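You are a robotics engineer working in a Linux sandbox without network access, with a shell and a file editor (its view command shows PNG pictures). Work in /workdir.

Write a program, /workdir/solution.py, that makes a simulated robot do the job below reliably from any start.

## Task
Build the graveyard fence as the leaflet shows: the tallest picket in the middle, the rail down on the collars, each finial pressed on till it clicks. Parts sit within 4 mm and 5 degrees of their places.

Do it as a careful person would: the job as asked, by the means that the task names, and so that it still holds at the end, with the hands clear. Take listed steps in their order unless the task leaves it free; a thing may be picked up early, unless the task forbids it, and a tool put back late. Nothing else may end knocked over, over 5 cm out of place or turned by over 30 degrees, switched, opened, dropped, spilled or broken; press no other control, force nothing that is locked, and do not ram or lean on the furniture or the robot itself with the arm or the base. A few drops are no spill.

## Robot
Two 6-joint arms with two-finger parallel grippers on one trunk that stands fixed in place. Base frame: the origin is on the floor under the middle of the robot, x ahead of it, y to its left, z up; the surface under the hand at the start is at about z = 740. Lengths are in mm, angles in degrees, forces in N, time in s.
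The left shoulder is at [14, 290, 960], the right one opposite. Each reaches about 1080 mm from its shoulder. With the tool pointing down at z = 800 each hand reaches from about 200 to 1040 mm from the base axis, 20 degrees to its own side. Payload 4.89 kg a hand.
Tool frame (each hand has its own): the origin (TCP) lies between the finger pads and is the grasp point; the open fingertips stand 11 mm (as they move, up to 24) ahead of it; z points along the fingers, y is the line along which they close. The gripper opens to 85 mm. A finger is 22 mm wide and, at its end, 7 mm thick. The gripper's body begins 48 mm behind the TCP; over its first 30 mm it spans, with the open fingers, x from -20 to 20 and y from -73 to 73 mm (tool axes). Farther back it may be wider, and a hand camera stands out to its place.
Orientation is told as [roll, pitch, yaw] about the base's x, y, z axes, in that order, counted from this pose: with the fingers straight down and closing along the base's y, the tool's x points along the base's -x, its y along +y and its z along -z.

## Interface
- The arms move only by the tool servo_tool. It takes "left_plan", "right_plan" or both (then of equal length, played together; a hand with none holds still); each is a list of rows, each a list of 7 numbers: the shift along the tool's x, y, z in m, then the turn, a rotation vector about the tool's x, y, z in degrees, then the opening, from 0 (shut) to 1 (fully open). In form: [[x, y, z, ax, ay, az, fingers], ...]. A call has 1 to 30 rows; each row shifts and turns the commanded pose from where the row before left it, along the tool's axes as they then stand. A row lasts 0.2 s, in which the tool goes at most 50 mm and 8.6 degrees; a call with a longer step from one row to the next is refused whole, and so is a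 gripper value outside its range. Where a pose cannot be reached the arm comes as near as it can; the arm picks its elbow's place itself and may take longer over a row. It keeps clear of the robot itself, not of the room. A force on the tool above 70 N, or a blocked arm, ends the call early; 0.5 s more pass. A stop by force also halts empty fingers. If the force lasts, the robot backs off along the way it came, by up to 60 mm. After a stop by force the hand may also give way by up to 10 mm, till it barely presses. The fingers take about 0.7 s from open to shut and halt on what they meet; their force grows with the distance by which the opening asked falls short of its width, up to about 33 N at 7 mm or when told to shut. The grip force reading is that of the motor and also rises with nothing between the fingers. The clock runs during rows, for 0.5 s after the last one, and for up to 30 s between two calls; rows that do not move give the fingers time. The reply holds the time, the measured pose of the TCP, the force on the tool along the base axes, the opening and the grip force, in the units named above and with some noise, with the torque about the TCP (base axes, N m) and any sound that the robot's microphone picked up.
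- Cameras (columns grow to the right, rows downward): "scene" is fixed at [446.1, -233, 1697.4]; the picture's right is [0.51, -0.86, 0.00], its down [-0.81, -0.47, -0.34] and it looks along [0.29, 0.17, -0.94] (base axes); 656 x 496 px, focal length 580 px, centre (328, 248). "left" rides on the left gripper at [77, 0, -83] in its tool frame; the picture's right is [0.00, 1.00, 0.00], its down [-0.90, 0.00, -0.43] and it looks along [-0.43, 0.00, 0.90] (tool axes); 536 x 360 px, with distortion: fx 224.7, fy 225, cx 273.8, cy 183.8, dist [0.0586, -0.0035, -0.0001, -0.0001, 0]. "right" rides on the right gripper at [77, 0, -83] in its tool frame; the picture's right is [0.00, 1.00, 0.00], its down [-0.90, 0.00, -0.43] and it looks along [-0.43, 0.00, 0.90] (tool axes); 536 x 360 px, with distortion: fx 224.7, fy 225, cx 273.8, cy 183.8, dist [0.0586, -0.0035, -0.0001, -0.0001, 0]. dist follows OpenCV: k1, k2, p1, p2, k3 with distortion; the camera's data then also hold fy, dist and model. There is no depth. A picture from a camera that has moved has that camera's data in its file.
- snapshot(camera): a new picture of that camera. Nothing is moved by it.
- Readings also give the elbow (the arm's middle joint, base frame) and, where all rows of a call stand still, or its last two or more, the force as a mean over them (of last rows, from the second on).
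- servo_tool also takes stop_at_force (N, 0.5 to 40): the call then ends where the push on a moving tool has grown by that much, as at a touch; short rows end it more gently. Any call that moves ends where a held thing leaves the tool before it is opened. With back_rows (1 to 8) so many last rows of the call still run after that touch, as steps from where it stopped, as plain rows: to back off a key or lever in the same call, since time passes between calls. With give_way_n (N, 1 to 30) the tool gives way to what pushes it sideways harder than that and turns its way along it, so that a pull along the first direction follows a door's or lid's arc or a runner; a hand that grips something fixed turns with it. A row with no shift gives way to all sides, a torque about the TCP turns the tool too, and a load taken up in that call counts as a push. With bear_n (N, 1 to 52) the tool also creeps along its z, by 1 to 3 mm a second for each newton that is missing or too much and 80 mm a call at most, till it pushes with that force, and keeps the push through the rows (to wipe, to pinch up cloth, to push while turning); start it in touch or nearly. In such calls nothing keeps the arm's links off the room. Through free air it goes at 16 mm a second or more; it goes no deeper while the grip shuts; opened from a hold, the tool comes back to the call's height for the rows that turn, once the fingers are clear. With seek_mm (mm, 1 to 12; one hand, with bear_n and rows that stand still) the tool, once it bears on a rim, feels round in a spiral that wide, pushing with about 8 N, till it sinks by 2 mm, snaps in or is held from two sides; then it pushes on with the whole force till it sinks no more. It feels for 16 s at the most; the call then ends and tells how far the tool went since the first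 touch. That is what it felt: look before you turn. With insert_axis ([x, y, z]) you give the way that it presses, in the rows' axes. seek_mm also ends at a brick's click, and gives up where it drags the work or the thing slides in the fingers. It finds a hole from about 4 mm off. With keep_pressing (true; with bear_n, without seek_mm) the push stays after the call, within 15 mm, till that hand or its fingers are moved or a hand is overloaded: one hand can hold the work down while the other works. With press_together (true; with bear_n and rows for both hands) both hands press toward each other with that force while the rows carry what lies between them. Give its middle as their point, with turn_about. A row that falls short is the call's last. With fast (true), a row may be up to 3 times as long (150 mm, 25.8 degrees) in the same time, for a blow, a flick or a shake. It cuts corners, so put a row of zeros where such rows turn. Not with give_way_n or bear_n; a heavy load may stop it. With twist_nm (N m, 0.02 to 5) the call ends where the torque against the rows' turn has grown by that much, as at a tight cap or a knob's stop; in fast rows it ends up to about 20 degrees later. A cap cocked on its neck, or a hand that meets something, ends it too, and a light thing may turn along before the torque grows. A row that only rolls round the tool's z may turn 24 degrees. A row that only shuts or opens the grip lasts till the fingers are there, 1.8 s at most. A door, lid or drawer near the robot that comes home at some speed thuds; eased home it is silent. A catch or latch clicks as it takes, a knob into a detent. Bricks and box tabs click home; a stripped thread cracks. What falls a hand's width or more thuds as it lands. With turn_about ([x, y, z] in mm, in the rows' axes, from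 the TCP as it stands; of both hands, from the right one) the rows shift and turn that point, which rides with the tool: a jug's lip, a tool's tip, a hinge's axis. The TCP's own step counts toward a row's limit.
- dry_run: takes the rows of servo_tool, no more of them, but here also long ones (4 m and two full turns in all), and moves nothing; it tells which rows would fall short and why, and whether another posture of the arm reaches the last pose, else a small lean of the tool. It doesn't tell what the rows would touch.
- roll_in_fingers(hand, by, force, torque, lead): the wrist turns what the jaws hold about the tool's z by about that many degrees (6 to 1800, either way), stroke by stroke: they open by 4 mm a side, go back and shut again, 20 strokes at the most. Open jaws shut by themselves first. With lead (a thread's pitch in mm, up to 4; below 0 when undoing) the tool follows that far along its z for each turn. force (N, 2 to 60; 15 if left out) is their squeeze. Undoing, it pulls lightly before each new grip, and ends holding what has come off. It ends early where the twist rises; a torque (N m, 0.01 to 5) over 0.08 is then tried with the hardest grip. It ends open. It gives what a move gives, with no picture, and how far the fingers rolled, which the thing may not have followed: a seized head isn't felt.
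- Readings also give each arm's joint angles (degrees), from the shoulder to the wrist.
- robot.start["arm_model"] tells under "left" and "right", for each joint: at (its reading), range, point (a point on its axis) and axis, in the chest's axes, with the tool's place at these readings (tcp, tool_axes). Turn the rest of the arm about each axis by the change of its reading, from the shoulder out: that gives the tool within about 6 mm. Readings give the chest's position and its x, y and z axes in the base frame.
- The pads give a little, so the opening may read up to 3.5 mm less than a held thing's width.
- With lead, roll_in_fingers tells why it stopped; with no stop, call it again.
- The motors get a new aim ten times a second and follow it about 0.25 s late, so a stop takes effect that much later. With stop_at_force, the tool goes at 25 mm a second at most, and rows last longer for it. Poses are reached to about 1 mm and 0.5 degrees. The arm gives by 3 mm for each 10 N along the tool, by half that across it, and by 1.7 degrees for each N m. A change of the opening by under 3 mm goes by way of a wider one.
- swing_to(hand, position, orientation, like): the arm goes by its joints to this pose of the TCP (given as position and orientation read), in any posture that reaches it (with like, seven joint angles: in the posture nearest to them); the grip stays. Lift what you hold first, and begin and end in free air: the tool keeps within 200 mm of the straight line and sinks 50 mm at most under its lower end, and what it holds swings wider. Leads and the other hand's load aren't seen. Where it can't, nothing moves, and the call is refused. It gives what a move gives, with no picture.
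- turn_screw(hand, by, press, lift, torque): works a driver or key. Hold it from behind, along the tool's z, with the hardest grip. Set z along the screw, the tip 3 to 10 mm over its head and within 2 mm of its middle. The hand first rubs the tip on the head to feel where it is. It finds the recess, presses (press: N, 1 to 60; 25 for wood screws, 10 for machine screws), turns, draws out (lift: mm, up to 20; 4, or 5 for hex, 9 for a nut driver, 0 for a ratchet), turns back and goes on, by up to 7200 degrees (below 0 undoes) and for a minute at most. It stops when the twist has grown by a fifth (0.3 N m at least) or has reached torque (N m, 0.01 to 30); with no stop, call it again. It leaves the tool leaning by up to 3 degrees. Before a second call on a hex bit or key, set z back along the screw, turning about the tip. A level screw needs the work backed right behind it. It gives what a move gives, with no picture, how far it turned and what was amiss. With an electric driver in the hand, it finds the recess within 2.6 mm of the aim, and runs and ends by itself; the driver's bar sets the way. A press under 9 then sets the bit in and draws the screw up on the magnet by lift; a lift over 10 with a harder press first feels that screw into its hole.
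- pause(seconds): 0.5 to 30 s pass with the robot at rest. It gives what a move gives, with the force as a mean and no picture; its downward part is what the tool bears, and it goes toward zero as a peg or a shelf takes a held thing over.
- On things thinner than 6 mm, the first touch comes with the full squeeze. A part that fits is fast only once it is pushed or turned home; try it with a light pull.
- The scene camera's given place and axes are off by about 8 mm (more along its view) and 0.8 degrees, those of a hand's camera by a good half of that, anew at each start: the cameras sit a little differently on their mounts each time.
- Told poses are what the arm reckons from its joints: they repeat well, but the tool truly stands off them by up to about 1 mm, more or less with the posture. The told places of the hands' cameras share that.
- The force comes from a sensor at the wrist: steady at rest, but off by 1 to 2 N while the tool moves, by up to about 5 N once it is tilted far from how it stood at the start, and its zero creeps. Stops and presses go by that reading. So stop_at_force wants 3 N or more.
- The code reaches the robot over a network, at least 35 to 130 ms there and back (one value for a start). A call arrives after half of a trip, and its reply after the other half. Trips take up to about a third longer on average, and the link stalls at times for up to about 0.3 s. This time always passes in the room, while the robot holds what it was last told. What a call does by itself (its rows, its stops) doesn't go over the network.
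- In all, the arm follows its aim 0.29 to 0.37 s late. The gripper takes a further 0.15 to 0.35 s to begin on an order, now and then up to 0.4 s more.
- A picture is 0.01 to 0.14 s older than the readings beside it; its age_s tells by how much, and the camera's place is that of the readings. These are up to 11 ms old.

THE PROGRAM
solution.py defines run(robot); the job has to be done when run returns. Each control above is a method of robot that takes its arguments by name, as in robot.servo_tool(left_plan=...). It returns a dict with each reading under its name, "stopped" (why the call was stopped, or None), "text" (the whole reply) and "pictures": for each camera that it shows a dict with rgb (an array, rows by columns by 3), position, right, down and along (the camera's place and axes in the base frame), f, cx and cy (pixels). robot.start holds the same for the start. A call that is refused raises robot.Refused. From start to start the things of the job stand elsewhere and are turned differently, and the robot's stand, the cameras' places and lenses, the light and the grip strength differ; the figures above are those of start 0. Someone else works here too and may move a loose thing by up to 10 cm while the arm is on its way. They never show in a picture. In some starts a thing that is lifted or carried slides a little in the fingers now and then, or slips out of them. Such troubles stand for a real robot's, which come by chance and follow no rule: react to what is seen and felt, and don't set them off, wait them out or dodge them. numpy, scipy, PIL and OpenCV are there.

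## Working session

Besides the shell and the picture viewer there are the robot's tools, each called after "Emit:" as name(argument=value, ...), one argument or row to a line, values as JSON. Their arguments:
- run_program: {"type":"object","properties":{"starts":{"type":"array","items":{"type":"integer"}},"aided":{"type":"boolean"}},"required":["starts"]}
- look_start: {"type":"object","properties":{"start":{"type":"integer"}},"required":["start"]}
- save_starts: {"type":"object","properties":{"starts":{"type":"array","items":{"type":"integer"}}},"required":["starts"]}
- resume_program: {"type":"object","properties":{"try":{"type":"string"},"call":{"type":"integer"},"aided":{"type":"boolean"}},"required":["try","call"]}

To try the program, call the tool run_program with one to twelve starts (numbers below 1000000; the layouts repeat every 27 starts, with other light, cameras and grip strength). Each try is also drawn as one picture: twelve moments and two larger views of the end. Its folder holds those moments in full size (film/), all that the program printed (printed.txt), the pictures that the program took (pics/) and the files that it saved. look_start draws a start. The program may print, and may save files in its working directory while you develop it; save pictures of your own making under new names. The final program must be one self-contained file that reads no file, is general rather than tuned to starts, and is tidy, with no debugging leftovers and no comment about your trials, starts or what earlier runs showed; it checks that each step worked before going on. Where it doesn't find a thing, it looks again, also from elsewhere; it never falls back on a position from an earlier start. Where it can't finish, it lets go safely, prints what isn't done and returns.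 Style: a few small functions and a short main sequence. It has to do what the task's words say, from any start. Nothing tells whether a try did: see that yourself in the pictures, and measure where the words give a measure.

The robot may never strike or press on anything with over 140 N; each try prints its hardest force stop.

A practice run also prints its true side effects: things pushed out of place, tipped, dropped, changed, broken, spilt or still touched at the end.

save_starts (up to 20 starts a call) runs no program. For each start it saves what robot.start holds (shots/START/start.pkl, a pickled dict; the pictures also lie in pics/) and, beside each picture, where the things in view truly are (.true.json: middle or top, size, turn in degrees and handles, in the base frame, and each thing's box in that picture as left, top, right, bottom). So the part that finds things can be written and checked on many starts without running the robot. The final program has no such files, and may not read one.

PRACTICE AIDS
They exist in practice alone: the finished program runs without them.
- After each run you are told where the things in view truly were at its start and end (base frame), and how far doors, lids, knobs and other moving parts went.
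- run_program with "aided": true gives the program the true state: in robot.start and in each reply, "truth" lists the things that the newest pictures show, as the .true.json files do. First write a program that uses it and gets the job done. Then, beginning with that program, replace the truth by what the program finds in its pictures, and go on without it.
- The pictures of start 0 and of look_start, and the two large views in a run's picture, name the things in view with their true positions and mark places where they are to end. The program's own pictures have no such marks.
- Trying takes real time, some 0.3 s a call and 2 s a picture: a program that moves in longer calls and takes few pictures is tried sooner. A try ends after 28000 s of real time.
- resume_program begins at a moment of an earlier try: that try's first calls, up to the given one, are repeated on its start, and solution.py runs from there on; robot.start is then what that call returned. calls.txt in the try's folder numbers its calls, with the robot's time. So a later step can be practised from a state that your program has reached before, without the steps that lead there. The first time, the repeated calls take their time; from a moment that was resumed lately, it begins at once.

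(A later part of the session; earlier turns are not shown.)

View /workdir/v/leaf.png

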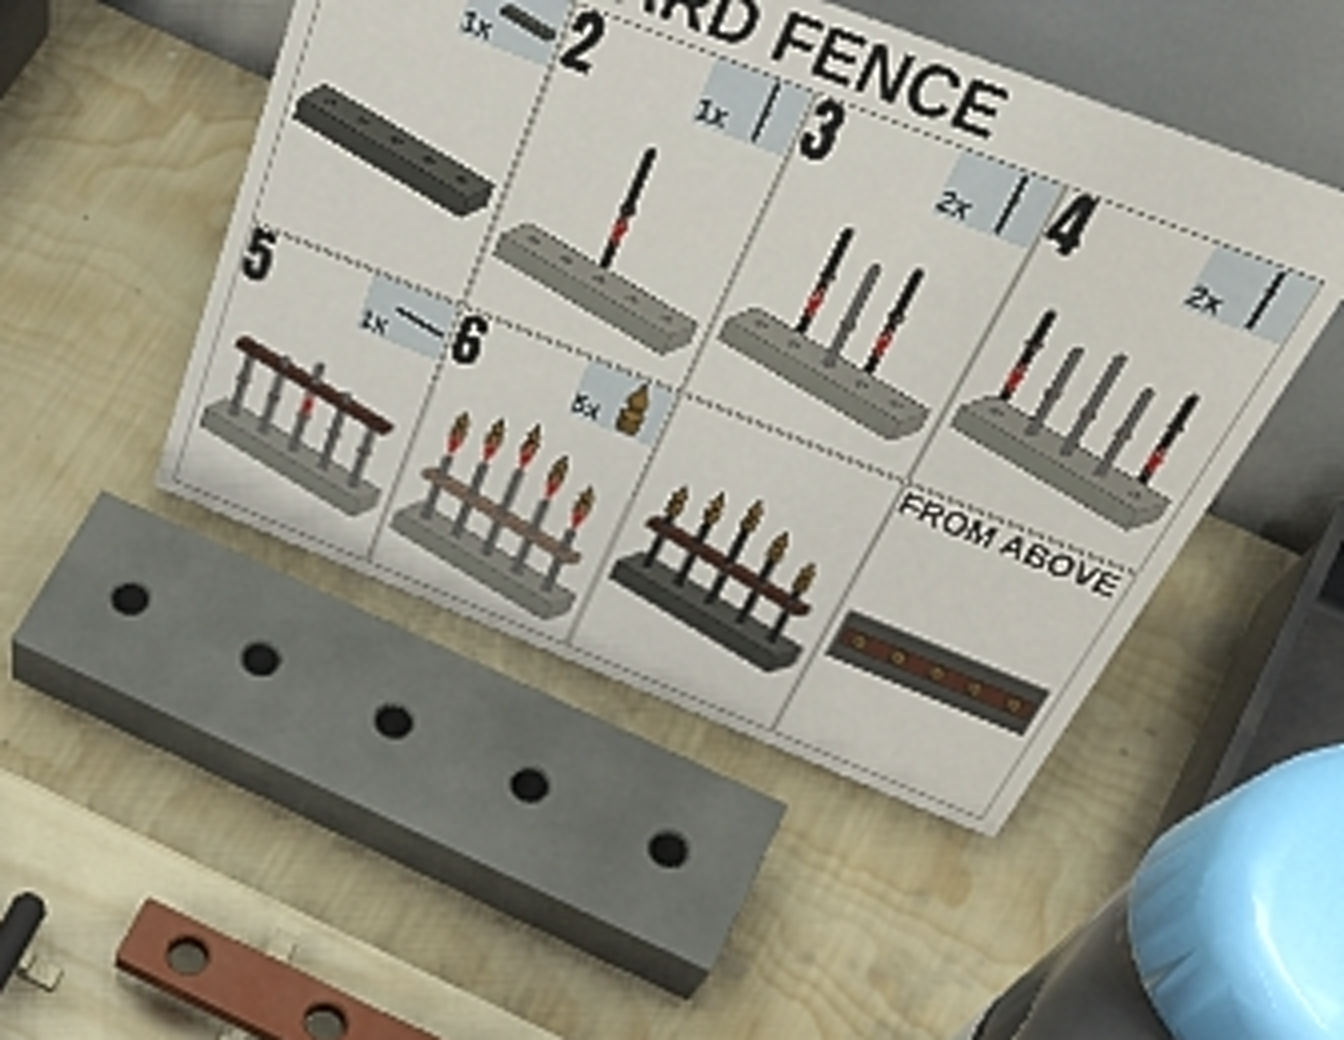

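View /workdir/v/m.png

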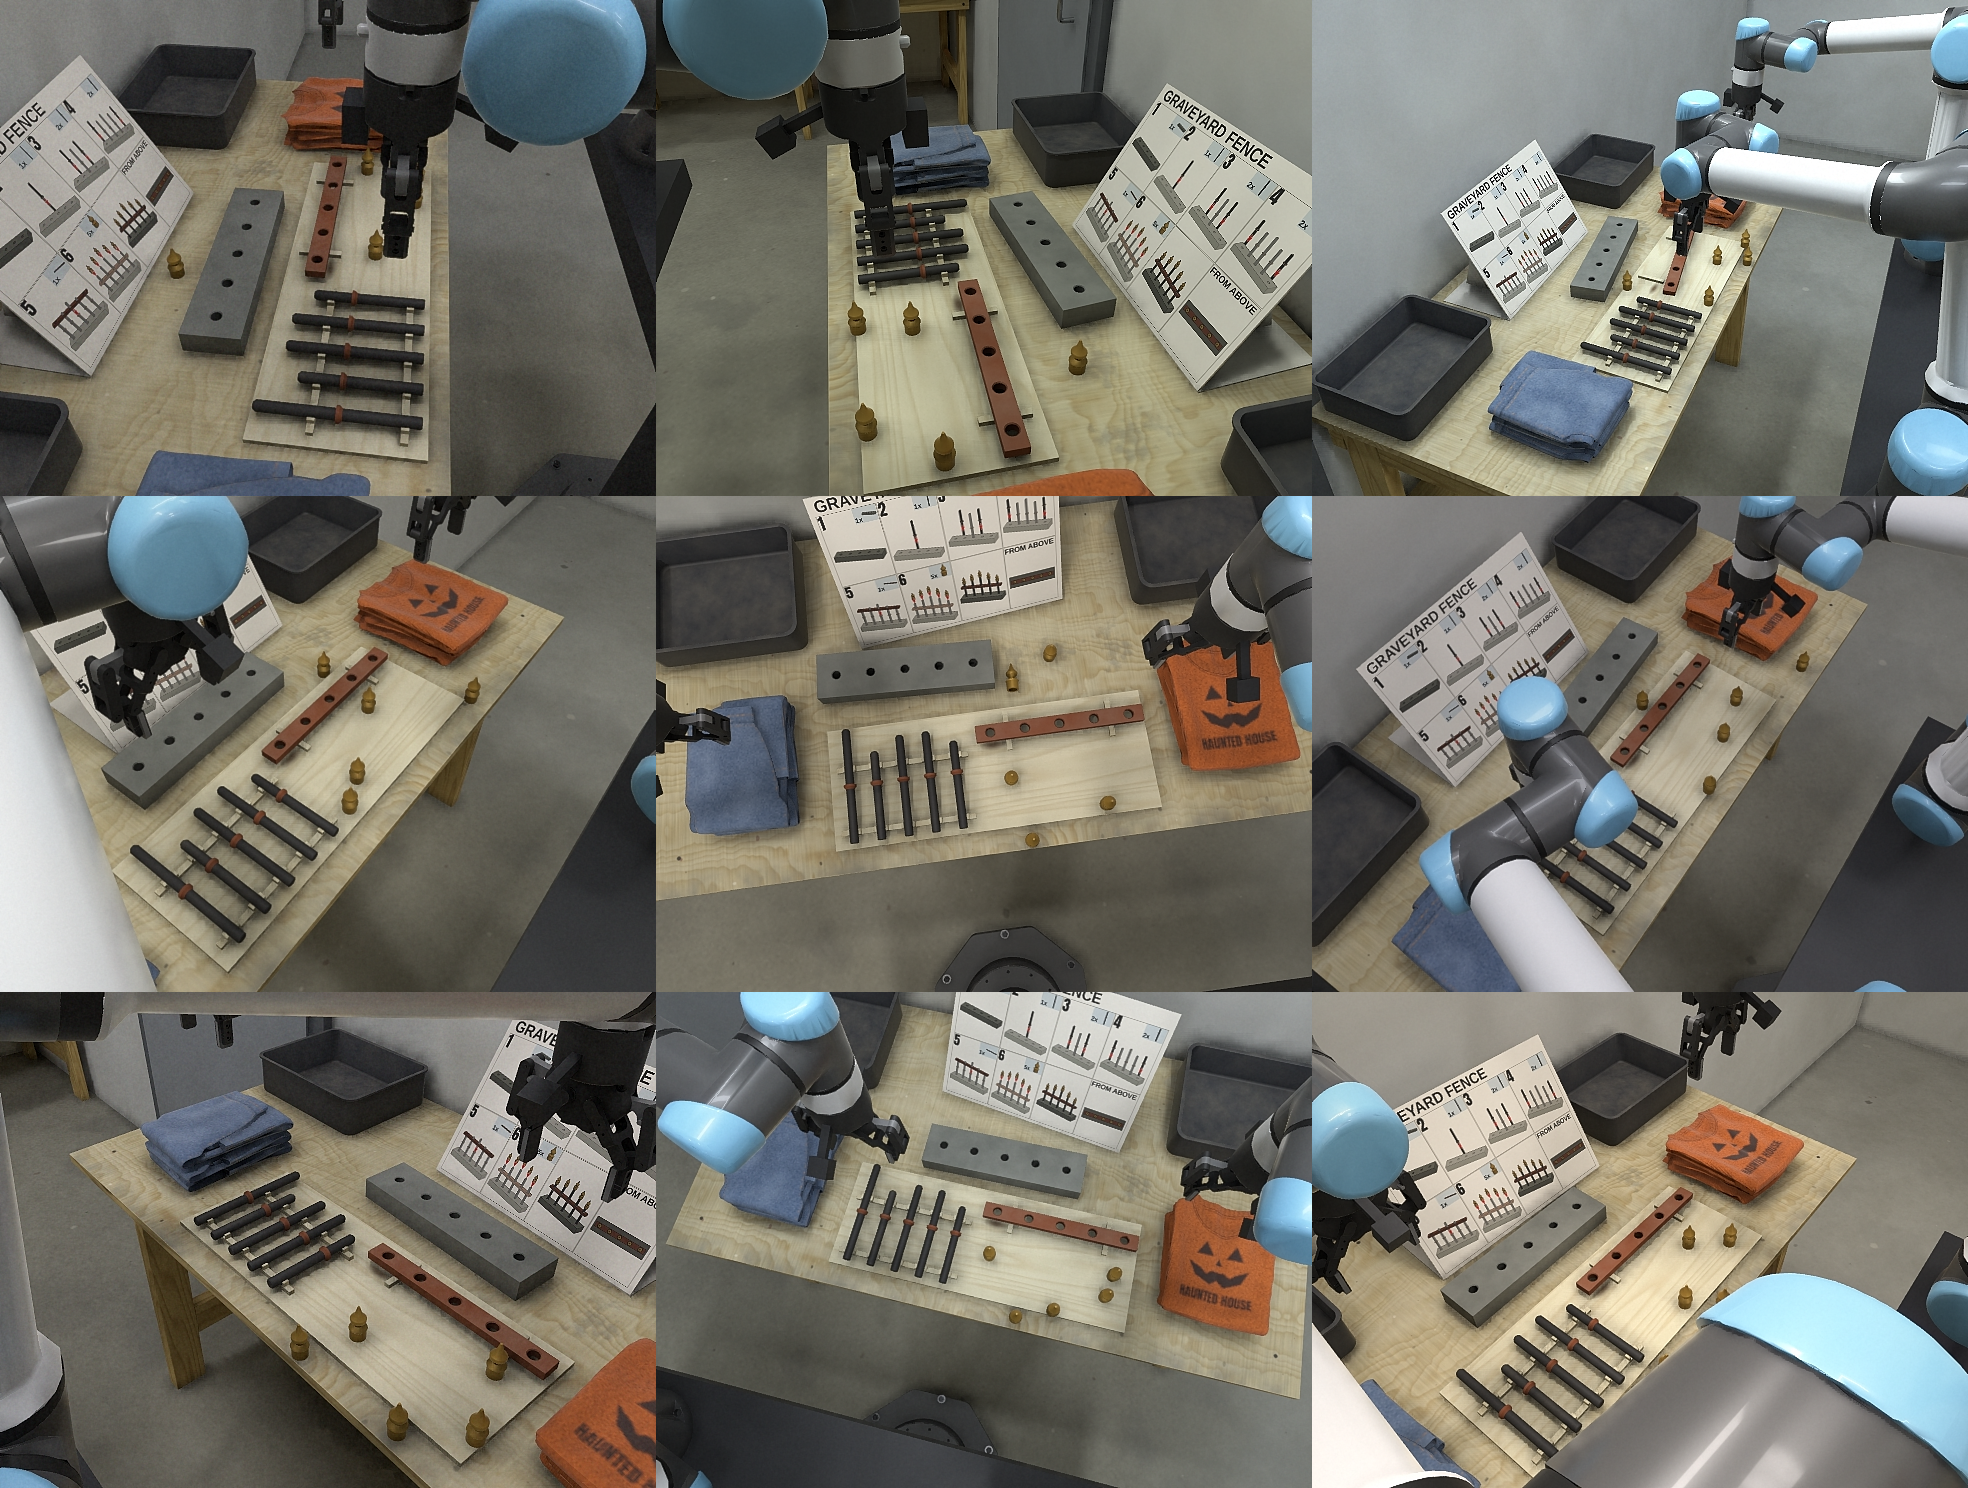

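```bash
cd /workdir; cat > lay.py <<'E'
import pickle, cv2, numpy as np, json
def truth(s):
    th={}
    for c in ['scene','left','right']:
        for t in json.load(open(f'shots/{s}/pics/000_{c}.true.json'))['things']:
            th[(t['name'],tuple(t['centre']))]=t
    return list(th.values())
if __name__=='__main__':
  for s in range(27):
    th=truth(s)
    f=lambda t:'(%d,%d,%d y%d t%d)'%(*t['centre'],t['yaw'],t['tilt'])
    print(s,'sill',*[f(t) for t in th if 'sill' in t['name']],'rail',*[f(t) for t in th if 'rail' in t['name']], 'board',*[f(t)+str(t['size']) for t in th if 'board' in t['name']])
    print('   P',*[t['name'][0]+f(t) for t in sorted(th,key=lambda t:-t['centre'][1]) if 'picket' in t['name']])
    print('   F',*[f(t) for t in th if 'finial' in t['name']])
E
python3 lay.py; python3 -c "
import pickle, cv2, numpy as np, json
ims=[pickle.load(open(f'shots/{s}/start.pkl','rb'))['pictures']['scene']['rgb'][:,:,::-1] for s in range(10,19)]
cv2.imwrite('v/m.png', np.vstack([np.hstack(ims[i*3:i*3+3]) for i in range(3)]))
"
```

```text
0 sill (928,-131,760 y-88 t0) rail (794,-237,764 y-88 t0) board
   P t(713,164,765 y-88 t90) s(690,113,765 y-88 t90) m(705,64,765 y-88 t90) m(707,14,765 y-88 t90) s(697,-37,765 y-88 t90)
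   F (667,-185,777 y-165 t0) (717,-189,777 y-102 t0) (735,-262,777 y19 t0) (670,-84,777 y165 t0) (666,-140,777 y78 t0)
1 sill (782,-63,760 y-89 t0) rail (657,-208,764 y-89 t0) board
   P t(590,195,765 y-89 t90) s(566,145,765 y-89 t90) m(579,95,765 y-89 t90) m(579,45,765 y-89 t90) s(567,-5,765 y-89 t90)
   F (602,-353,777 y-158 t0) (881,-44,768 y-41 t0) (507,-262,777 y58 t0) (567,-119,777 y40 t0) (505,-342,777 y178 t0)
2 sill (817,125,760 y-84 t0) rail (667,-96,764 y-91 t0) board (603,43,752 y-91 t0)[610.0, 230.0, 25.0]
   P t(607,308,765 y-91 t90) s(582,258,765 y-91 t90) m(594,208,765 y-91 t90) m(593,158,765 y-91 t90) s(580,108,765 y-91 t90)
   F (495,-180,777 y17 t0) (571,-9,777 y-84 t0) (786,-128,768 y38 t0) (492,8,777 y77 t0) (581,-241,777 y-37 t0)
3 sill (863,-147,760 y-81 t0) rail (681,-226,761 y100 t2) board (654,-70,752 y-90 t0)[610.0, 230.0, 25.0]
   P t(656,195,765 y-90 t90) s(631,145,765 y-90 t90) m(643,95,765 y-90 t90) m(643,45,765 y-90 t90) s(631,-5,765 y-90 t90)
   F (553,-77,777 y10 t0) (541,-359,777 y18 t0) (515,-292,768 y-47 t0) (761,-54,777 y-89 t0) (587,-251,777 y-100 t0)
4 sill (761,-83,760 y-89 t0) rail (619,-259,764 y-90 t0) board
   P t(555,145,765 y-90 t90) s(530,95,765 y-90 t90) m(543,45,765 y-90 t90) m(543,-5,765 y-90 t90) s(531,-55,765 y-90 t90)
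   F (464,-110,777 y48 t0) (684,-326,768 y124 t0) (562,-297,777 y-62 t0) (434,-440,768 y-162 t0) (488,-162,777 y65 t0)
5 sill (814,119,760 y87 t0) rail (669,-159,764 y-90 t0) board
   P t(605,245,765 y-90 t90) s(580,195,765 y-90 t90) m(593,145,765 y-90 t90) m(593,95,765 y-90 t90) s(580,45,765 y-90 t90)
   F (461,-76,768 y-169 t0) (814,-165,768 y-174 t0) (779,-84,752 y-62 t96) (508,-222,777 y46 t0) (578,-54,777 y93 t0)
6 sill (768,-271,760 y-86 t0) rail (623,-291,764 y-91 t0) board
   P t(567,114,765 y-91 t90) s(541,65,765 y-91 t90) m(553,15,765 y-91 t90) m(552,-35,765 y-91 t90) s(539,-85,765 y-91 t90)
   F (448,-190,777 y27 t0) (486,-307,777 y41 t0) (666,-279,777 y-179 t0) (510,-399,777 y27 t0) (439,-565,768 y-155 t0)
7 sill (814,-183,760 y87 t0) rail (669,-309,764 y-90 t0) board
   P t(606,95,765 y-90 t90) s(581,45,765 y-90 t90) m(593,-5,765 y-90 t90) m(593,-55,765 y-90 t90) s(581,-105,765 y-90 t90)
   F (535,-254,777 y92 t0) (623,-418,777 y-173 t0) (460,-221,768 y-139 t0) (469,-394,768 y171 t0) (527,-465,777 y-176 t0)
8 sill (737,-65,760 y-89 t0) rail (619,-209,764 y-90 t0) board (554,-70,752 y-90 t0)[610.0, 230.0, 25.0]
   P t(556,195,765 y-90 t90) s(531,145,765 y-90 t90) m(543,95,765 y-90 t90) m(543,45,765 y-90 t90) s(531,-5,765 y-90 t90)
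   F (418,-161,768 y27 t0) (528,-82,777 y-56 t0) (499,-324,777 y55 t0) (447,-229,777 y-157 t0) (545,-333,777 y171 t0)
9 sill (760,-54,760 y-90 t0) rail (619,-209,764 y-90 t0) board
   P t(555,195,765 y-90 t90) s(530,145,765 y-90 t90) m(543,95,765 y-90 t90) m(543,45,765 y-90 t90) s(531,-5,765 y-90 t90)
   F (480,-317,777 y93 t0) (539,-263,777 y90 t0) (410,-187,768 y141 t0) (463,-146,777 y75 t0) (412,-21,768 y108 t0)
10 sill (866,-290,760 y-87 t0) rail (748,-300,764 y-87 t0) board (676,-147,752 y-90 t0)[610.0, 230.0, 25.0]
   P t(677,118,765 y-90 t90) s(653,68,765 y-90 t90) m(665,18,765 y-90 t90) m(665,-32,765 y-90 t90) s(653,-82,765 y-90 t90)
   F (671,-237,777 y-21 t0) (531,-183,768 y86 t0) (662,-172,777 y-16 t0) (631,-418,777 y-73 t0) (540,-566,768 y-19 t0)
11 sill (885,-93,760 y92 t0) rail (734,-153,764 y-93 t0) board (676,-11,752 y-93 t0)[610.0, 230.0, 25.0]
   P t(691,253,765 y-93 t90) s(664,205,765 y-93 t90) m(674,154,765 y-93 t90) m(671,104,765 y-93 t90) s(656,55,765 y-93 t90)
   F (594,-140,777 y165 t0) (524,-125,768 y159 t0) (665,-25,777 y31 t0) (513,-48,768 y-179 t0) (656,-227,777 y-135 t0)
12 sill (788,-236,760 y-87 t0) rail (669,-262,764 y81 t0) board (594,-93,752 y-89 t0)[610.0, 230.0, 25.0]
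   P t(592,172,765 y-89 t90) s(568,122,765 y-89 t90) m(581,72,765 y-89 t90) m(582,22,765 y-89 t90) s(570,-28,765 y-89 t90)
   F (593,-142,777 y-94 t0) (541,-110,777 y72 t0) (538,-392,777 y-153 t0) (507,-264,777 y-89 t0) (485,-158,777 y-150 t0)
13 sill (814,-12,760 y-90 t0) rail (674,-153,764 y-90 t0) board (610,-14,752 y-90 t0)[610.0, 230.0, 25.0]
   P t(613,251,765 y-90 t90) s(588,202,765 y-90 t90) m(600,151,765 y-90 t90) m(600,101,765 y-90 t90) s(587,52,765 y-90 t90)
   F (597,-69,777 y-73 t0) (500,-9,777 y143 t0) (619,-4,777 y79 t0) (557,-266,777 y-167 t0) (722,-225,777 y78 t0)
14 sill (885,-83,760 y-91 t0) rail (769,-259,764 y-90 t0) board
   P t(706,145,765 y-90 t90) s(681,95,765 y-90 t90) m(693,45,765 y-90 t90) m(693,-5,765 y-90 t90) s(681,-55,765 y-90 t90)
   F (687,-158,777 y20 t0) (708,-399,777 y62 t0) (575,-240,768 y90 t0) (620,-297,777 y-59 t0) (619,-129,777 y-170 t0)
15 sill (944,-165,760 y-88 t0) rail (808,-240,764 y-87 t0) board (736,-105,752 y-87 t0)[610.0, 230.0, 25.0]
   P t(724,160,765 y-87 t90) s(702,109,765 y-87 t90) m(717,60,765 y-87 t90) m(719,10,765 y-87 t90) s(709,-41,765 y-87 t90)
   F (567,-378,768 y131 t0) (727,-323,777 y-115 t0) (667,-353,777 y-113 t0) (624,-108,777 y-153 t0) (753,-269,777 y-119 t0)
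16 sill (749,-186,760 y87 t0) rail (619,-309,764 y-90 t0) board (554,-170,752 y-90 t0)[610.0, 230.0, 25.0]
   P t(556,95,765 y-90 t90) s(531,45,765 y-90 t90) m(543,-5,765 y-90 t90) m(543,-55,765 y-90 t90) s(531,-105,765 y-90 t90)
   F (474,-190,777 y28 t0) (566,-189,777 y60 t0) (418,-365,768 y9 t0) (484,-283,777 y-19 t0) (525,-432,777 y-63 t0)
17 sill (785,-39,760 y-91 t0) rail (669,-159,764 y-90 t0) board
   P t(606,245,765 y-90 t90) s(581,195,765 y-90 t90) m(593,145,765 y-90 t90) m(593,95,765 y-90 t90) s(581,45,765 y-90 t90)
   F (496,-86,777 y-49 t0) (866,24,768 y60 t0) (474,-32,768 y-159 t0) (489,-367,768 y-53 t0) (611,-30,777 y-134 t0)
18 sill (869,-101,760 y-99 t0) rail (526,-216,752 y-90 t19) board
   P t(655,195,765 y-90 t90) s(630,145,765 y-90 t90) m(643,95,765 y-90 t90) m(643,45,765 y-90 t90) s(630,-5,765 y-90 t90)
   F (669,-297,777 y-112 t0) (582,-319,777 y-14 t0) (515,-7,768 y-19 t0) (745,-216,777 y50 t0) (671,-206,777 y44 t0)
19 sill (769,-53,760 y-85 t0) rail (627,-232,764 y-80 t0) board (554,-60,752 y-92 t0)[610.0, 230.0, 25.0]
   P t(563,204,765 y-92 t90) s(537,155,765 y-92 t90) m(548,105,765 y-92 t90) m(547,55,765 y-92 t90) s(533,5,765 y-92 t90)
   F (451,-242,777 y31 t0) (668,-7,777 y71 t0) (446,-52,777 y-11 t0) (440,-168,777 y-94 t0) (536,-327,777 y36 t0)
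20 sill (823,-61,760 y-96 t0) rail (669,-209,764 y-90 t0) board
   P t(605,195,765 y-90 t90) s(580,145,765 y-90 t90) m(593,95,765 y-90 t90) m(593,45,765 y-90 t90) s(581,-5,765 y-90 t90)
   F (606,-284,777 y164 t0) (540,-291,777 y-112 t0) (522,-204,777 y-11 t0) (459,-73,768 y-153 t0) (617,-213,777 y130 t0)
21 sill (759,70,760 y99 t0) rail (615,-149,764 y-91 t0) board
   P t(556,255,765 y-91 t90) s(531,206,765 y-91 t90) m(543,155,765 y-91 t90) m(542,105,765 y-91 t90) s(529,56,765 y-91 t90)
   F (480,-126,777 y157 t0) (517,-305,777 y-56 t0) (453,-258,777 y-108 t0) (663,-223,777 y2 t0) (569,-70,777 y89 t0)
22 sill (766,17,760 y-94 t0) rail (621,-141,764 y-92 t0) board (561,0,752 y-92 t0)[610.0, 230.0, 25.0]
   P t(570,265,765 y-92 t90) s(544,216,765 y-92 t90) m(555,165,765 y-92 t90) m(553,115,765 y-92 t90) s(539,66,765 y-92 t90)
   F (575,-192,777 y69 t0) (570,-126,777 y-15 t0) (563,-252,777 y38 t0) (560,-75,777 y133 t0) (472,-194,777 y10 t0)
23 sill (830,-123,760 y-89 t0) rail (702,-213,764 y89 t0) board
   P t(605,145,765 y-90 t90) s(580,95,765 y-90 t90) m(593,45,765 y-90 t90) m(593,-5,765 y-90 t90) s(581,-55,765 y-90 t90)
   F (565,-360,777 y-78 t0) (619,-196,777 y-98 t0) (497,-465,768 y106 t0) (548,-408,777 y-27 t0) (509,-298,777 y-71 t0)
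24 sill (878,-163,760 y86 t0) rail (752,-232,764 y-92 t0) board
   P t(677,153,765 y-88 t90) s(654,102,765 y-88 t90) m(668,52,765 y-88 t90) m(669,2,765 y-88 t90) s(658,-48,765 y-88 t90)
   F (582,-351,777 y178 t0) (632,-295,777 y-110 t0) (687,-158,777 y-103 t0) (699,-363,777 y-124 t0) (522,-117,768 y-65 t0)
25 sill (776,-182,760 y-96 t0) rail (623,-290,764 y-91 t0) board (560,-150,752 y-91 t0)[610.0, 230.0, 25.0]
   P t(566,115,765 y-91 t90) s(540,65,765 y-91 t90) m(552,15,765 y-91 t90) m(551,-35,765 y-91 t90) s(538,-85,765 y-91 t90)
   F (468,-171,777 y-169 t0) (447,-351,777 y14 t0) (562,-214,777 y-56 t0) (416,-277,768 y9 t0) (549,-323,777 y95 t0)
26 sill (805,-212,760 y-84 t0) rail (669,-259,764 y-90 t0) board
   P t(605,145,765 y-90 t90) s(580,95,765 y-90 t90) m(593,45,765 y-90 t90) m(593,-5,765 y-90 t90) s(581,-55,765 y-90 t90)
   F (498,-189,777 y49 t0) (580,-218,777 y116 t0) (524,-121,777 y39 t0) (522,-328,777 y46 t0) (570,-395,777 y-128 t0)
```

View /workdir/v/m.png

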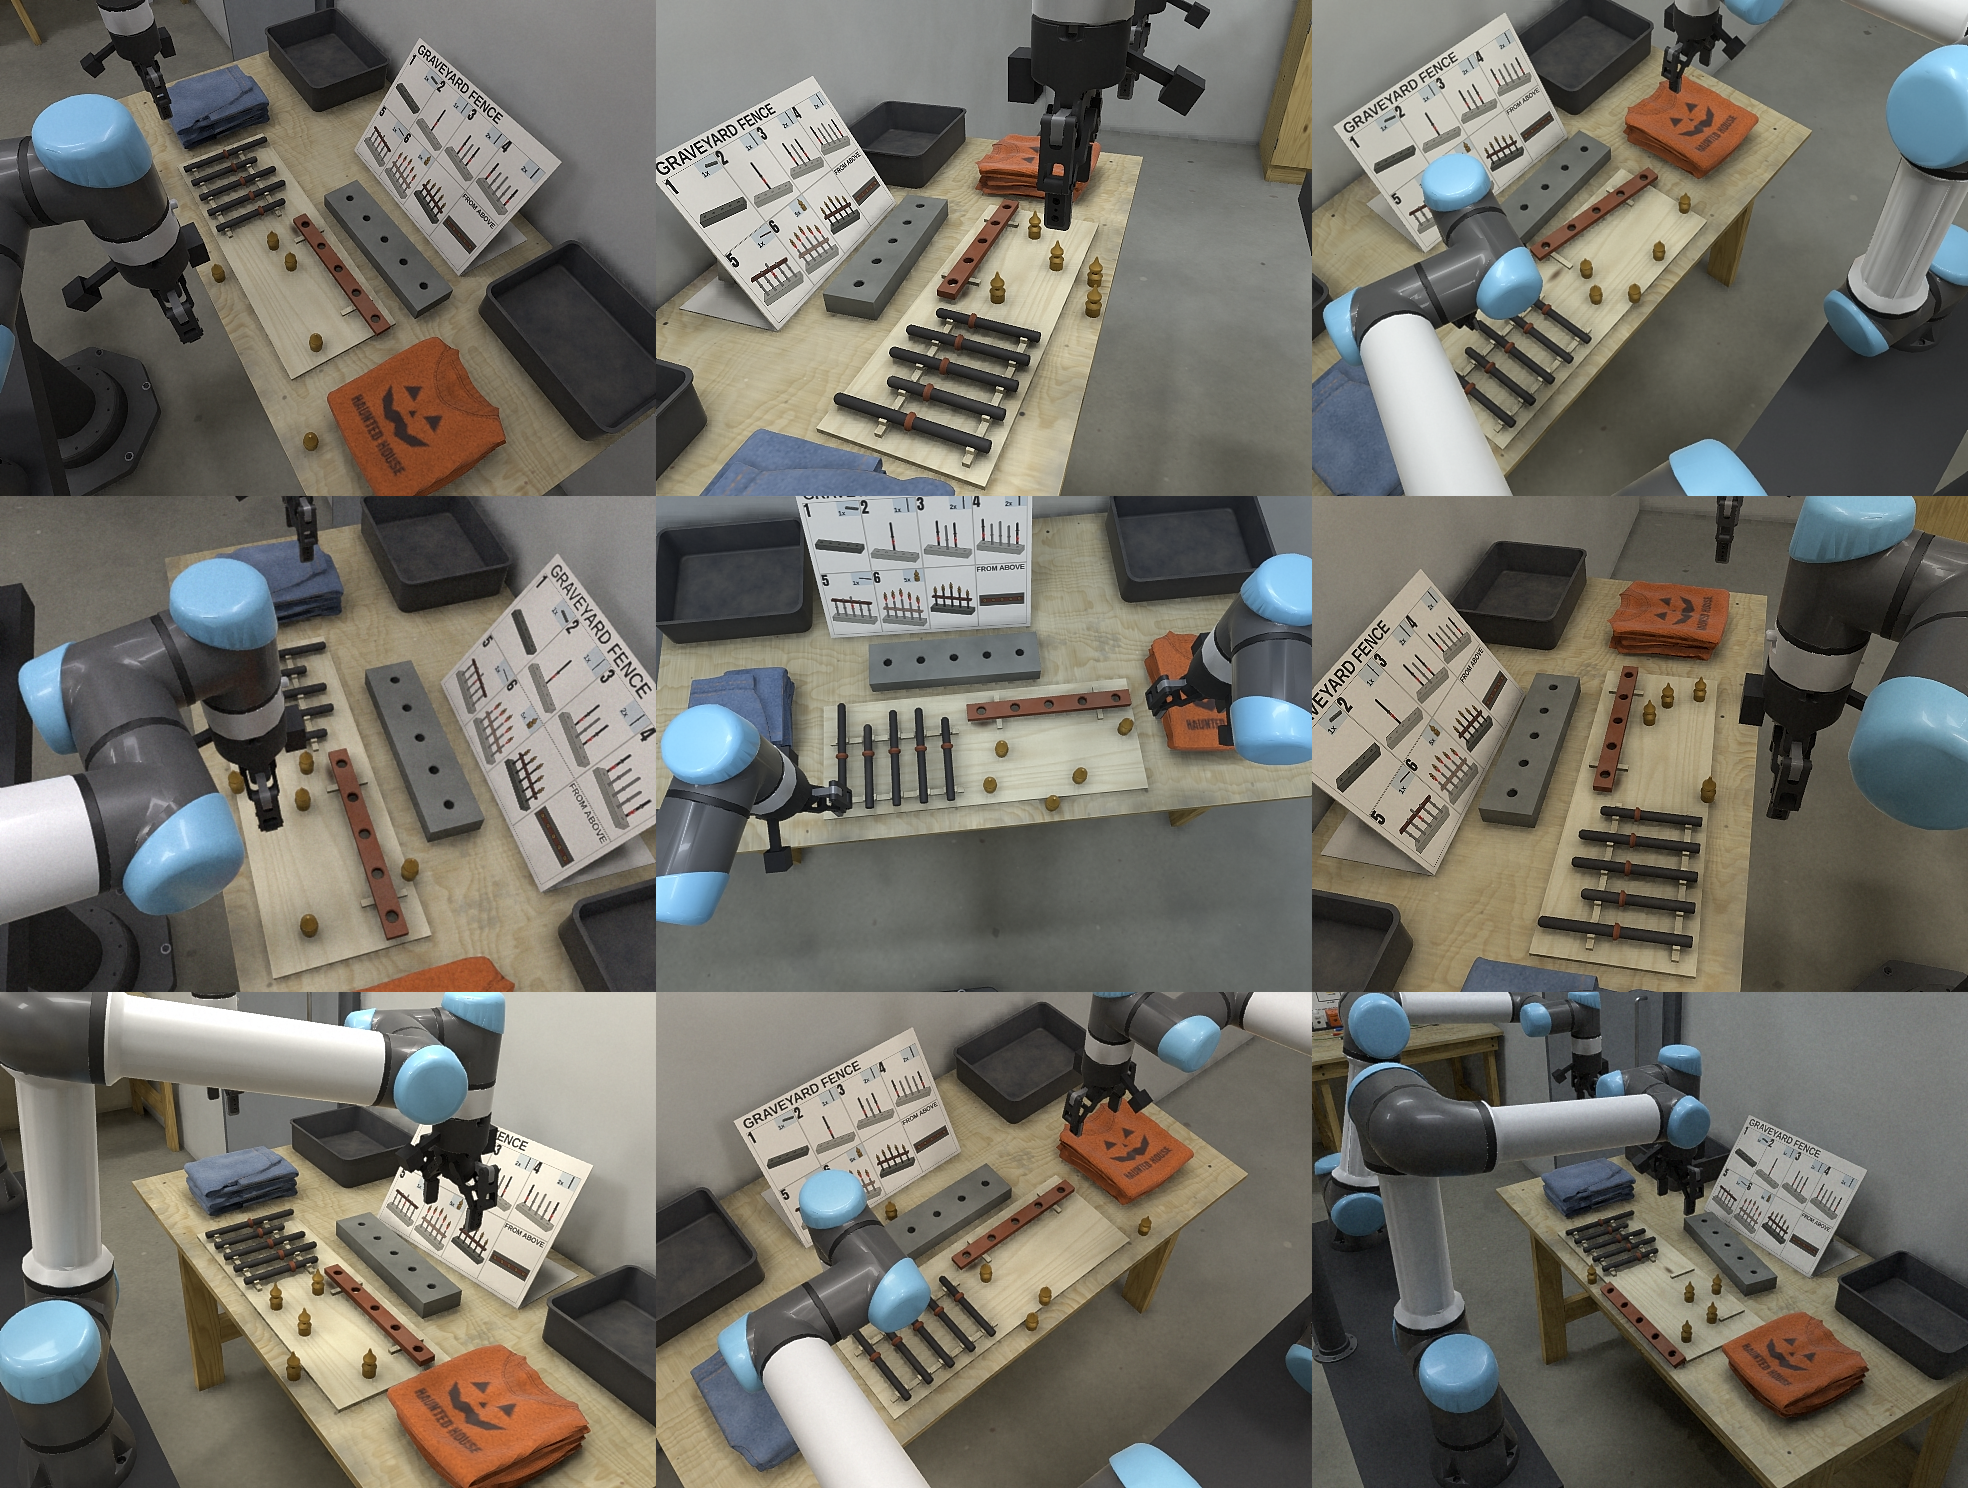

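```bash
cd /workdir; cat > base.py <<'E'
import numpy as np, cv2, pickle, time
from scipy.spatial.transform import Rotation as Rot
R0 = np.diag([-1.0, 1.0, -1.0])
def rot(axis, deg):
    return Rot.from_euler(axis, deg, degrees=True).as_matrix()
def pose(p, R):
    T = np.eye(4); T[:3, :3] = R; T[:3, 3] = p
    return T
def P(p, roll=0, pitch=0, yaw=0):
    return pose(p, rot('xyz', [roll, pitch, yaw]) @ R0)
class H:
    def __init__(s, robot, name):
        s.r, s.n = robot, name; s.last = robot.start; s.open = 1.0
    @property
    def T(s):
        return P(s.last[s.n + '_position'], *s.last[s.n + '_orientation'])
    def rows(s, Ts, step=45, turn=8):
        A = s.T; out = []
        for B in Ts:
            w = Rot.from_matrix(A[:3, :3].T @ B[:3, :3]).as_rotvec()
            d = B[:3, 3] - A[:3, 3]
            n = max(1, int(np.ceil(max(np.linalg.norm(d) / step, np.degrees(np.linalg.norm(w)) / turn))))
            for i in range(n):
                R = A[:3, :3] @ Rot.from_rotvec(w * i / n).as_matrix()
                out.append([*map(float, R.T @ d / n / 1000), *map(float, np.degrees(w) / n), s.open])
            A = B
        return out
    def send(s, rows, **k):
        s.last = s.r.servo_tool(**{s.n + '_plan': rows}, **k)
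        return s.last
    def go(s, *Ts, step=45, **k):
        rows = s.rows(Ts, step)
        for i in range(0, len(rows), 30):
            r = s.send(rows[i:i + 30], **k)
            if r['stopped']: print('STOP', r['stopped']); break
        return r
    def grip(s, o):
        s.open = o
        return s.send([[0, 0, 0, 0, 0, 0, o]])
    def show(s, tag=''):
        l = s.last; n = s.n
        print(tag, 't=%.1f' % l['clock'], l[n + '_position'], l[n + '_orientation'], 'F', l[n + '_force'], 'M', l[n + '_torque'], 'w', l[n + '_grip_width'], l[n + '_finger_force'], l['stopped'])
    def snap(s, name):
        r = s.r.snapshot(camera=s.n)
        pic = dict(r['pictures'][s.n]); pic['rgb'] = np.array(pic['rgb'])
        pickle.dump({'pic': pic, 'T': s.T, 'truth': r.get('truth'), 'w': s.last[s.n + '_grip_width']}, open(name + '.pkl', 'wb'))
        return r
E
cat base.py > solution.py; cat >> solution.py <<'E'
def run(robot):
    L, R = H(robot, 'left'), H(robot, 'right')
    print(dir(robot))
    t=time.time()
    r = R.go(P([690, -200, 900]))
    print(time.time()-t, r.keys(), type(r['pictures']), list(r['pictures'])); print(r['text'])
    r = R.snap('a1'); print(r['text'], r.keys())
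    R.go(P([600, -185, 870], 0, -45, 0)); R.show(); R.snap('a2')
    R.go(P([630, -185, 830], 0, -45, 0)); R.show(); R.snap('a3')
    R.go(P([630, -185, 900], 0, -45, 0), P([800, -237, 830], 0, 0, 0)); R.show(); R.snap('a4')
    R.go(P([800, -237, 900], 0, 0, 0), P([900, -131, 900], 0, -30, 0)); R.show(); R.snap('a5')
    R.go(P([910, -131, 830], 0, -30, 0)); R.show(); R.snap('a6')
    R.go(P([800, -237, 950], 0, 0, 0), P([650, -400, 1000]))
    L.go(P([700, 64, 900])); L.show(); L.snap('b1')
    L.go(P([700, 64, 830])); L.show(); L.snap('b2')
    L.go(P([700, 64, 830], 0, 25, 0)); L.show(); L.snap('b3')
    L.go(P([700, 64, 830], 0, -45, 0)); L.show(); L.snap('b4')
    L.go(P([700, 164, 830], 0, -45, -90)); L.show(); L.snap('b5')
    L.grip(0); L.show(); L.snap('b6')
    r = robot.dry_run(left_plan=L.rows([P([1000, -200, 900])], 1000, 90)); print(r['text'], r.keys())
    r = robot.snapshot(camera='scene')
E
```

```text
(no output)
```

Emit:
run_program(
  starts=[0],
  aided=true,
)

```text
start 0: the program ran to its end; ended at 27 s after 27 calls; force stops 0; side effects: none; picture: runs/003_start0/film.png
truly, at the start (base frame, mm): fence sill middle [928.0, -131.0, 760.0], turned -88.0 degrees; short picket middle [690.0, 113.0, 765.0], turned -88.0 degrees; medium picket middle [707.0, 14.0, 765.0], turned -88.0 degrees; tall picket middle [713.0, 164.0, 765.0], turned -88.0 degrees; medium picket middle [705.0, 64.0, 765.0], turned -88.0 degrees; short picket middle [697.0, -37.0, 765.0], turned -88.0 degrees; fence rail middle [794.0, -237.0, 764.0], turned -88.0 degrees; finial middle [667.0, -185.0, 777.0], turned -165.0 degrees; finial middle [717.0, -189.0, 777.0], turned -102.0 degrees; finial middle [735.0, -262.0, 777.0], turned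 19.0 degrees; finial middle [670.0, -84.0, 777.0], turned 165.0 degrees; finial middle [666.0, -140.0, 777.0], turned 78.0 degrees; orange t-shirt middle [752.0, -571.0, 793.0], its own corners (two of the hem, then the upper outer ends) [[872.0, -550.0, 795.0], [868.0, -616.0, 790.0], [781.0, -642.0, 791.0], [786.0, -500.0, 793.0]], the middle of its top edge [877.0, -572.0, 789.0], 27% lying open; folded orange t-shirt middle [761.0, -578.0, 771.0], turned -89.0 degrees; folded orange t-shirt middle [770.0, -573.0, 750.0], turned -91.0 degrees; blue jeans middle [770.0, 329.0, 804.0], its own corners (two of the hem, then the upper outer ends) [[726.0, 243.0, 807.0], [702.0, 266.0, 808.0], [865.0, 310.0, 812.0], [863.0, 297.0, 819.0]], the middle of its top edge [871.0, 419.0, 809.0], 25% lying open
truly, at the end (base frame, mm): fence sill middle [928.0, -131.0, 760.0], turned -88.0 degrees; short picket middle [690.0, 113.0, 765.0], turned -88.0 degrees; medium picket middle [707.0, 14.0, 765.0], turned -88.0 degrees; tall picket middle [713.0, 164.0, 765.0], turned -88.0 degrees; medium picket middle [705.0, 64.0, 765.0], turned -88.0 degrees; short picket middle [697.0, -37.0, 765.0], turned -88.0 degrees; fence rail middle [794.0, -237.0, 764.0], turned -88.0 degrees; finial middle [667.0, -185.0, 777.0], turned -165.0 degrees; finial middle [717.0, -189.0, 777.0], turned -102.0 degrees; finial middle [735.0, -262.0, 777.0], turned 19.0 degrees; finial middle [670.0, -84.0, 777.0], turned 165.0 degrees; finial middle [666.0, -140.0, 777.0], turned 78.0 degrees; folded blue jeans middle [761.0, 329.0, 779.0], turned -89.0 degrees; blue jeans middle [770.0, 329.0, 804.0], its own corners (two of the hem, then the upper outer ends) [[726.0, 243.0, 807.0], [702.0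, 266.0, 808.0], [865.0, 310.0, 812.0], [863.0, 297.0, 819.0]], the middle of its top edge [871.0, 419.0, 809.0], 25% lying open; folded blue jeans middle [767.0, 339.0, 753.0], turned -91.0 degrees; parts board middle [723.0, -101.0, 752.0], turned -88.0 degrees
 'right_position', 'right_orientation', 'right_force', 'right_torque', 'right_grip_width', 'right_finger_force', 'right_joint angles', 'right_elbow', "right joints allow a turn about the tool's z of", 'chest position', 'chest axes', 'truth', 'pictures']) <class 'dict'> []
clock: 1.9
left_position: [550.5, 106.1, 1063.9]
left_orientation: [0.0, 0.0, 0.1]
left_force: [0.6, 0.1, 0.1]
left_torque: [0.0, 0.1, -0.01]
left_grip_width: 85.2
left_finger_force: 0.1
left_joint angles: [19.3, 11.0, 0.0, 89.5, 100.5, 90.0, 19.4]
left_elbow: [134.1, 386.9, 1377.1]
right_position: [689.8, -199.9, 900.1]
right_orientation: [-0.3, 0.0, 0.0]
right_force: [0.4, -0.5, 0.2]
right_torque: [0.07, 0.05, 0.01]
right_grip_width: 85.2
right_finger_force: 0.1
right_joint angles: [7.8, 29.6, 0.0, 89.0, 118.5, 90.3, 7.7]
right_elbow: [266.9, -385.0, 1329.9]
right joints allow a turn about the tool's z of: [160.0, -180.0]
chest position: [0.1, 0.2, 960.1]
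chest axes: [[1.0, 0.0001, 0.0], [-0.0001, 1.0, -0.0001], [0.0, 0.0001, 1.0]]
taken dict_keys(['stopped', 'text', 'taken', 'truth', 'pictures'])
 t=4.0 [599.7, -184.9, 871.0] [0.3, -45.1, -0.4] F [-0.1, -3.8, -0.9] M [0.42, -0.1, 0.46] w 85.2 0.0 None
 t=5.3 [630.0, -185.3, 829.0] [0.2, -44.9, 0.2] F [0.5, -2.8, -1.8] M [0.31, -0.11, 0.36] w 85.2 0.0 None
 t=7.8 [800.5, -237.1, 830.5] [0.1, 0.2, -0.2] F [-0.5, 0.1, -1.1] M [-0.03, -0.08, 0.01] w 85.2 0.1 None
 t=9.8 [899.2, -130.7, 900.0] [-0.1, -30.1, 0.0] F [0.6, -2.3, -0.2] M [0.31, 0.04, 0.22] w 85.2 0.0 None
 t=11.0 [910.0, -131.6, 829.7] [-0.1, -30.1, 0.0] F [0.1, -2.6, -1.0] M [0.34, -0.04, 0.25] w 85.2 0.0 None
 t=16.1 [699.8, 62.6, 900.2] [0.0, 0.1, 0.1] F [0.4, 0.3, 0.6] M [-0.06, 0.06, 0.0] w 85.2 0.1 None
 t=17.3 [700.4, 65.0, 830.6] [0.0, 0.0, 0.1] F [0.4, -0.1, 0.6] M [0.01, 0.06, 0.0] w 85.2 0.0 None
 t=19.0 [699.9, 64.1, 829.9] [0.1, 24.6, -0.3] F [2.2, -0.9, 1.3] M [0.11, 0.24, -0.07] w 85.2 0.0 None
 t=21.6 [699.8, 64.3, 830.2] [-0.2, -44.7, 0.1] F [-1.6, 1.0, -2.3] M [-0.07, -0.45, -0.12] w 85.2 0.0 None
 t=24.9 [700.0, 163.6, 829.1] [0.1, -45.2, -89.9] F [1.2, -1.0, -2.5] M [-0.09, 0.09, -0.16] w 85.2 0.0 None
 t=26.7 [700.0, 163.4, 829.1] [0.0, -45.1, -89.8] F [1.2, -0.9, -2.3] M [-0.09, 0.11, -0.16] w 0.0 26.2 None
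left hand would fall short: row 2 (row 2: joint 3 at its end (1 is at the shoulder); short by 161.0 mm and 33.0 degrees; no clear posture reaches the last pose from here) dict_keys(['stopped', 'text', 'left hand would fall short', 'truth', 'pictures'])
```

```bash
cd /workdir; ls -R runs/003_start0 | head -60; head -c 1200 runs/003_start0/printed.txt; cat runs/003_start0/calls.txt | cut -c1-150 | head; cat > mont.py <<'E'
import sys,cv2,pickle,numpy as np
def load(f):
    if f.endswith('.pkl'): return pickle.load(open(f,'rb'))['pic']['rgb'][:,:,::-1].copy()
    return cv2.imread(f)
def mont(ims,cols,scale=1,out='v/m.png'):
    ims=[cv2.resize(i,None,fx=scale,fy=scale,interpolation=cv2.INTER_CUBIC if scale>1 else cv2.INTER_AREA) for i in ims]
    h=max(i.shape[0] for i in ims); w=max(i.shape[1] for i in ims)
    ims=[np.pad(i,((0,h-i.shape[0]),(0,w-i.shape[1]),(0,0))) for i in ims]
    while len(ims)%cols: ims.append(ims[0]*0)
    cv2.imwrite(out,np.vstack([np.hstack(ims[i:i+cols]) for i in range(0,len(ims),cols)]))
if __name__=='__main__':
    mont([load(f) for f in sys.argv[3:]],int(sys.argv[1]),float(sys.argv[2]))
E
D=$(dirname $(find runs/003_start0 -name a1.pkl)); python3 mont.py 2 1.6 $D/a?.pkl; cp v/m.png v/m1.png; python3 mont.py 2 1.6 $D/b?.pkl
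```

```text
runs/003_start0:
a1.pkl
a2.pkl
a3.pkl
a4.pkl
a5.pkl
a6.pkl
b1.pkl
b2.pkl
b3.pkl
b4.pkl
b5.pkl
b6.pkl
calls.txt
film
film.png
pics
printed.txt
solution.py

runs/003_start0/film:
00_0s.png
01_5s.png
02_5s.png
03_11s.png
04_16s.png
05_16s.png
06_22s.png
07_22s.png
08_27s.png
09_27s.png
10_27s.png
11_27s.png

runs/003_start0/pics:
000_left.json
000_left.png
000_right.json
000_right.png
000_scene.json
000_scene.png
002_right.json
002_right.png
004_right.json
004_right.png
007_right.json
007_right.png
009_right.json
009_right.png
011_right.json
011_right.png
014_right.json
014_right.png
018_left.json
018_left.png
020_left.json
020_left.png
022_left.json
022_left.png
025_left.json
['Refused', '__class__', '__delattr__', '__dict__', '__dir__', '__doc__', '__eq__', '__firstlineno__', '__format__', '__ge__', '__getattr__', '__getattribute__', '__getstate__', '__gt__', '__hash__', '__init__', '__init_subclass__', '__le__', '__lt__', '__module__', '__ne__', '__new__', '__reduce__', '__reduce_ex__', '__repr__', '__setattr__', '__sizeof__', '__static_attributes__', '__str__', '__subclasshook__', '__weakref__', '_answer', '_n', 'start']
1.0650379657745361 dict_keys(['stopped', 'text', 'clock', 'left_position', 'left_orientation', 'left_force', 'left_torque', 'left_grip_width', 'left_finger_force', 'left_joint angles', 'left_elbow', 'right_position', 'right_orientation', 'right_force', 'right_torque', 'right_grip_width', 'right_finger_force', 'right_joint angles', 'right_elbow', "right joints allow a turn about the tool's z of", 'chest position', 'chest axes', 'truth', 'pictures']) <class 'dict'> []
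clock: 1.9
left_position: [550.5, 106.1, 1063.9]
left_orientation: [0.0, 0.0, 0.1]
left_force: [0.6, 0.1, 0.1]
left_torque: [0.0, 0.1, -0.01]
left_grip_width: 85.2
left_finger_force: 0.1
left_joint angles: [19.3, 11.0, 0.0, 89.5, 100.5, 90.0, 19.4]
left_elbow: [134.1, 3861 1.9 s servo_tool
2 2.0 s snapshot
3 4.0 s servo_tool
4 4.2 s snapshot
5 5.3 s servo_tool
6 5.4 s snapshot
7 7.8 s servo_tool
8 7.8 s snapshot
9 9.8 s servo_tool
10 9.9 s snapshot
```

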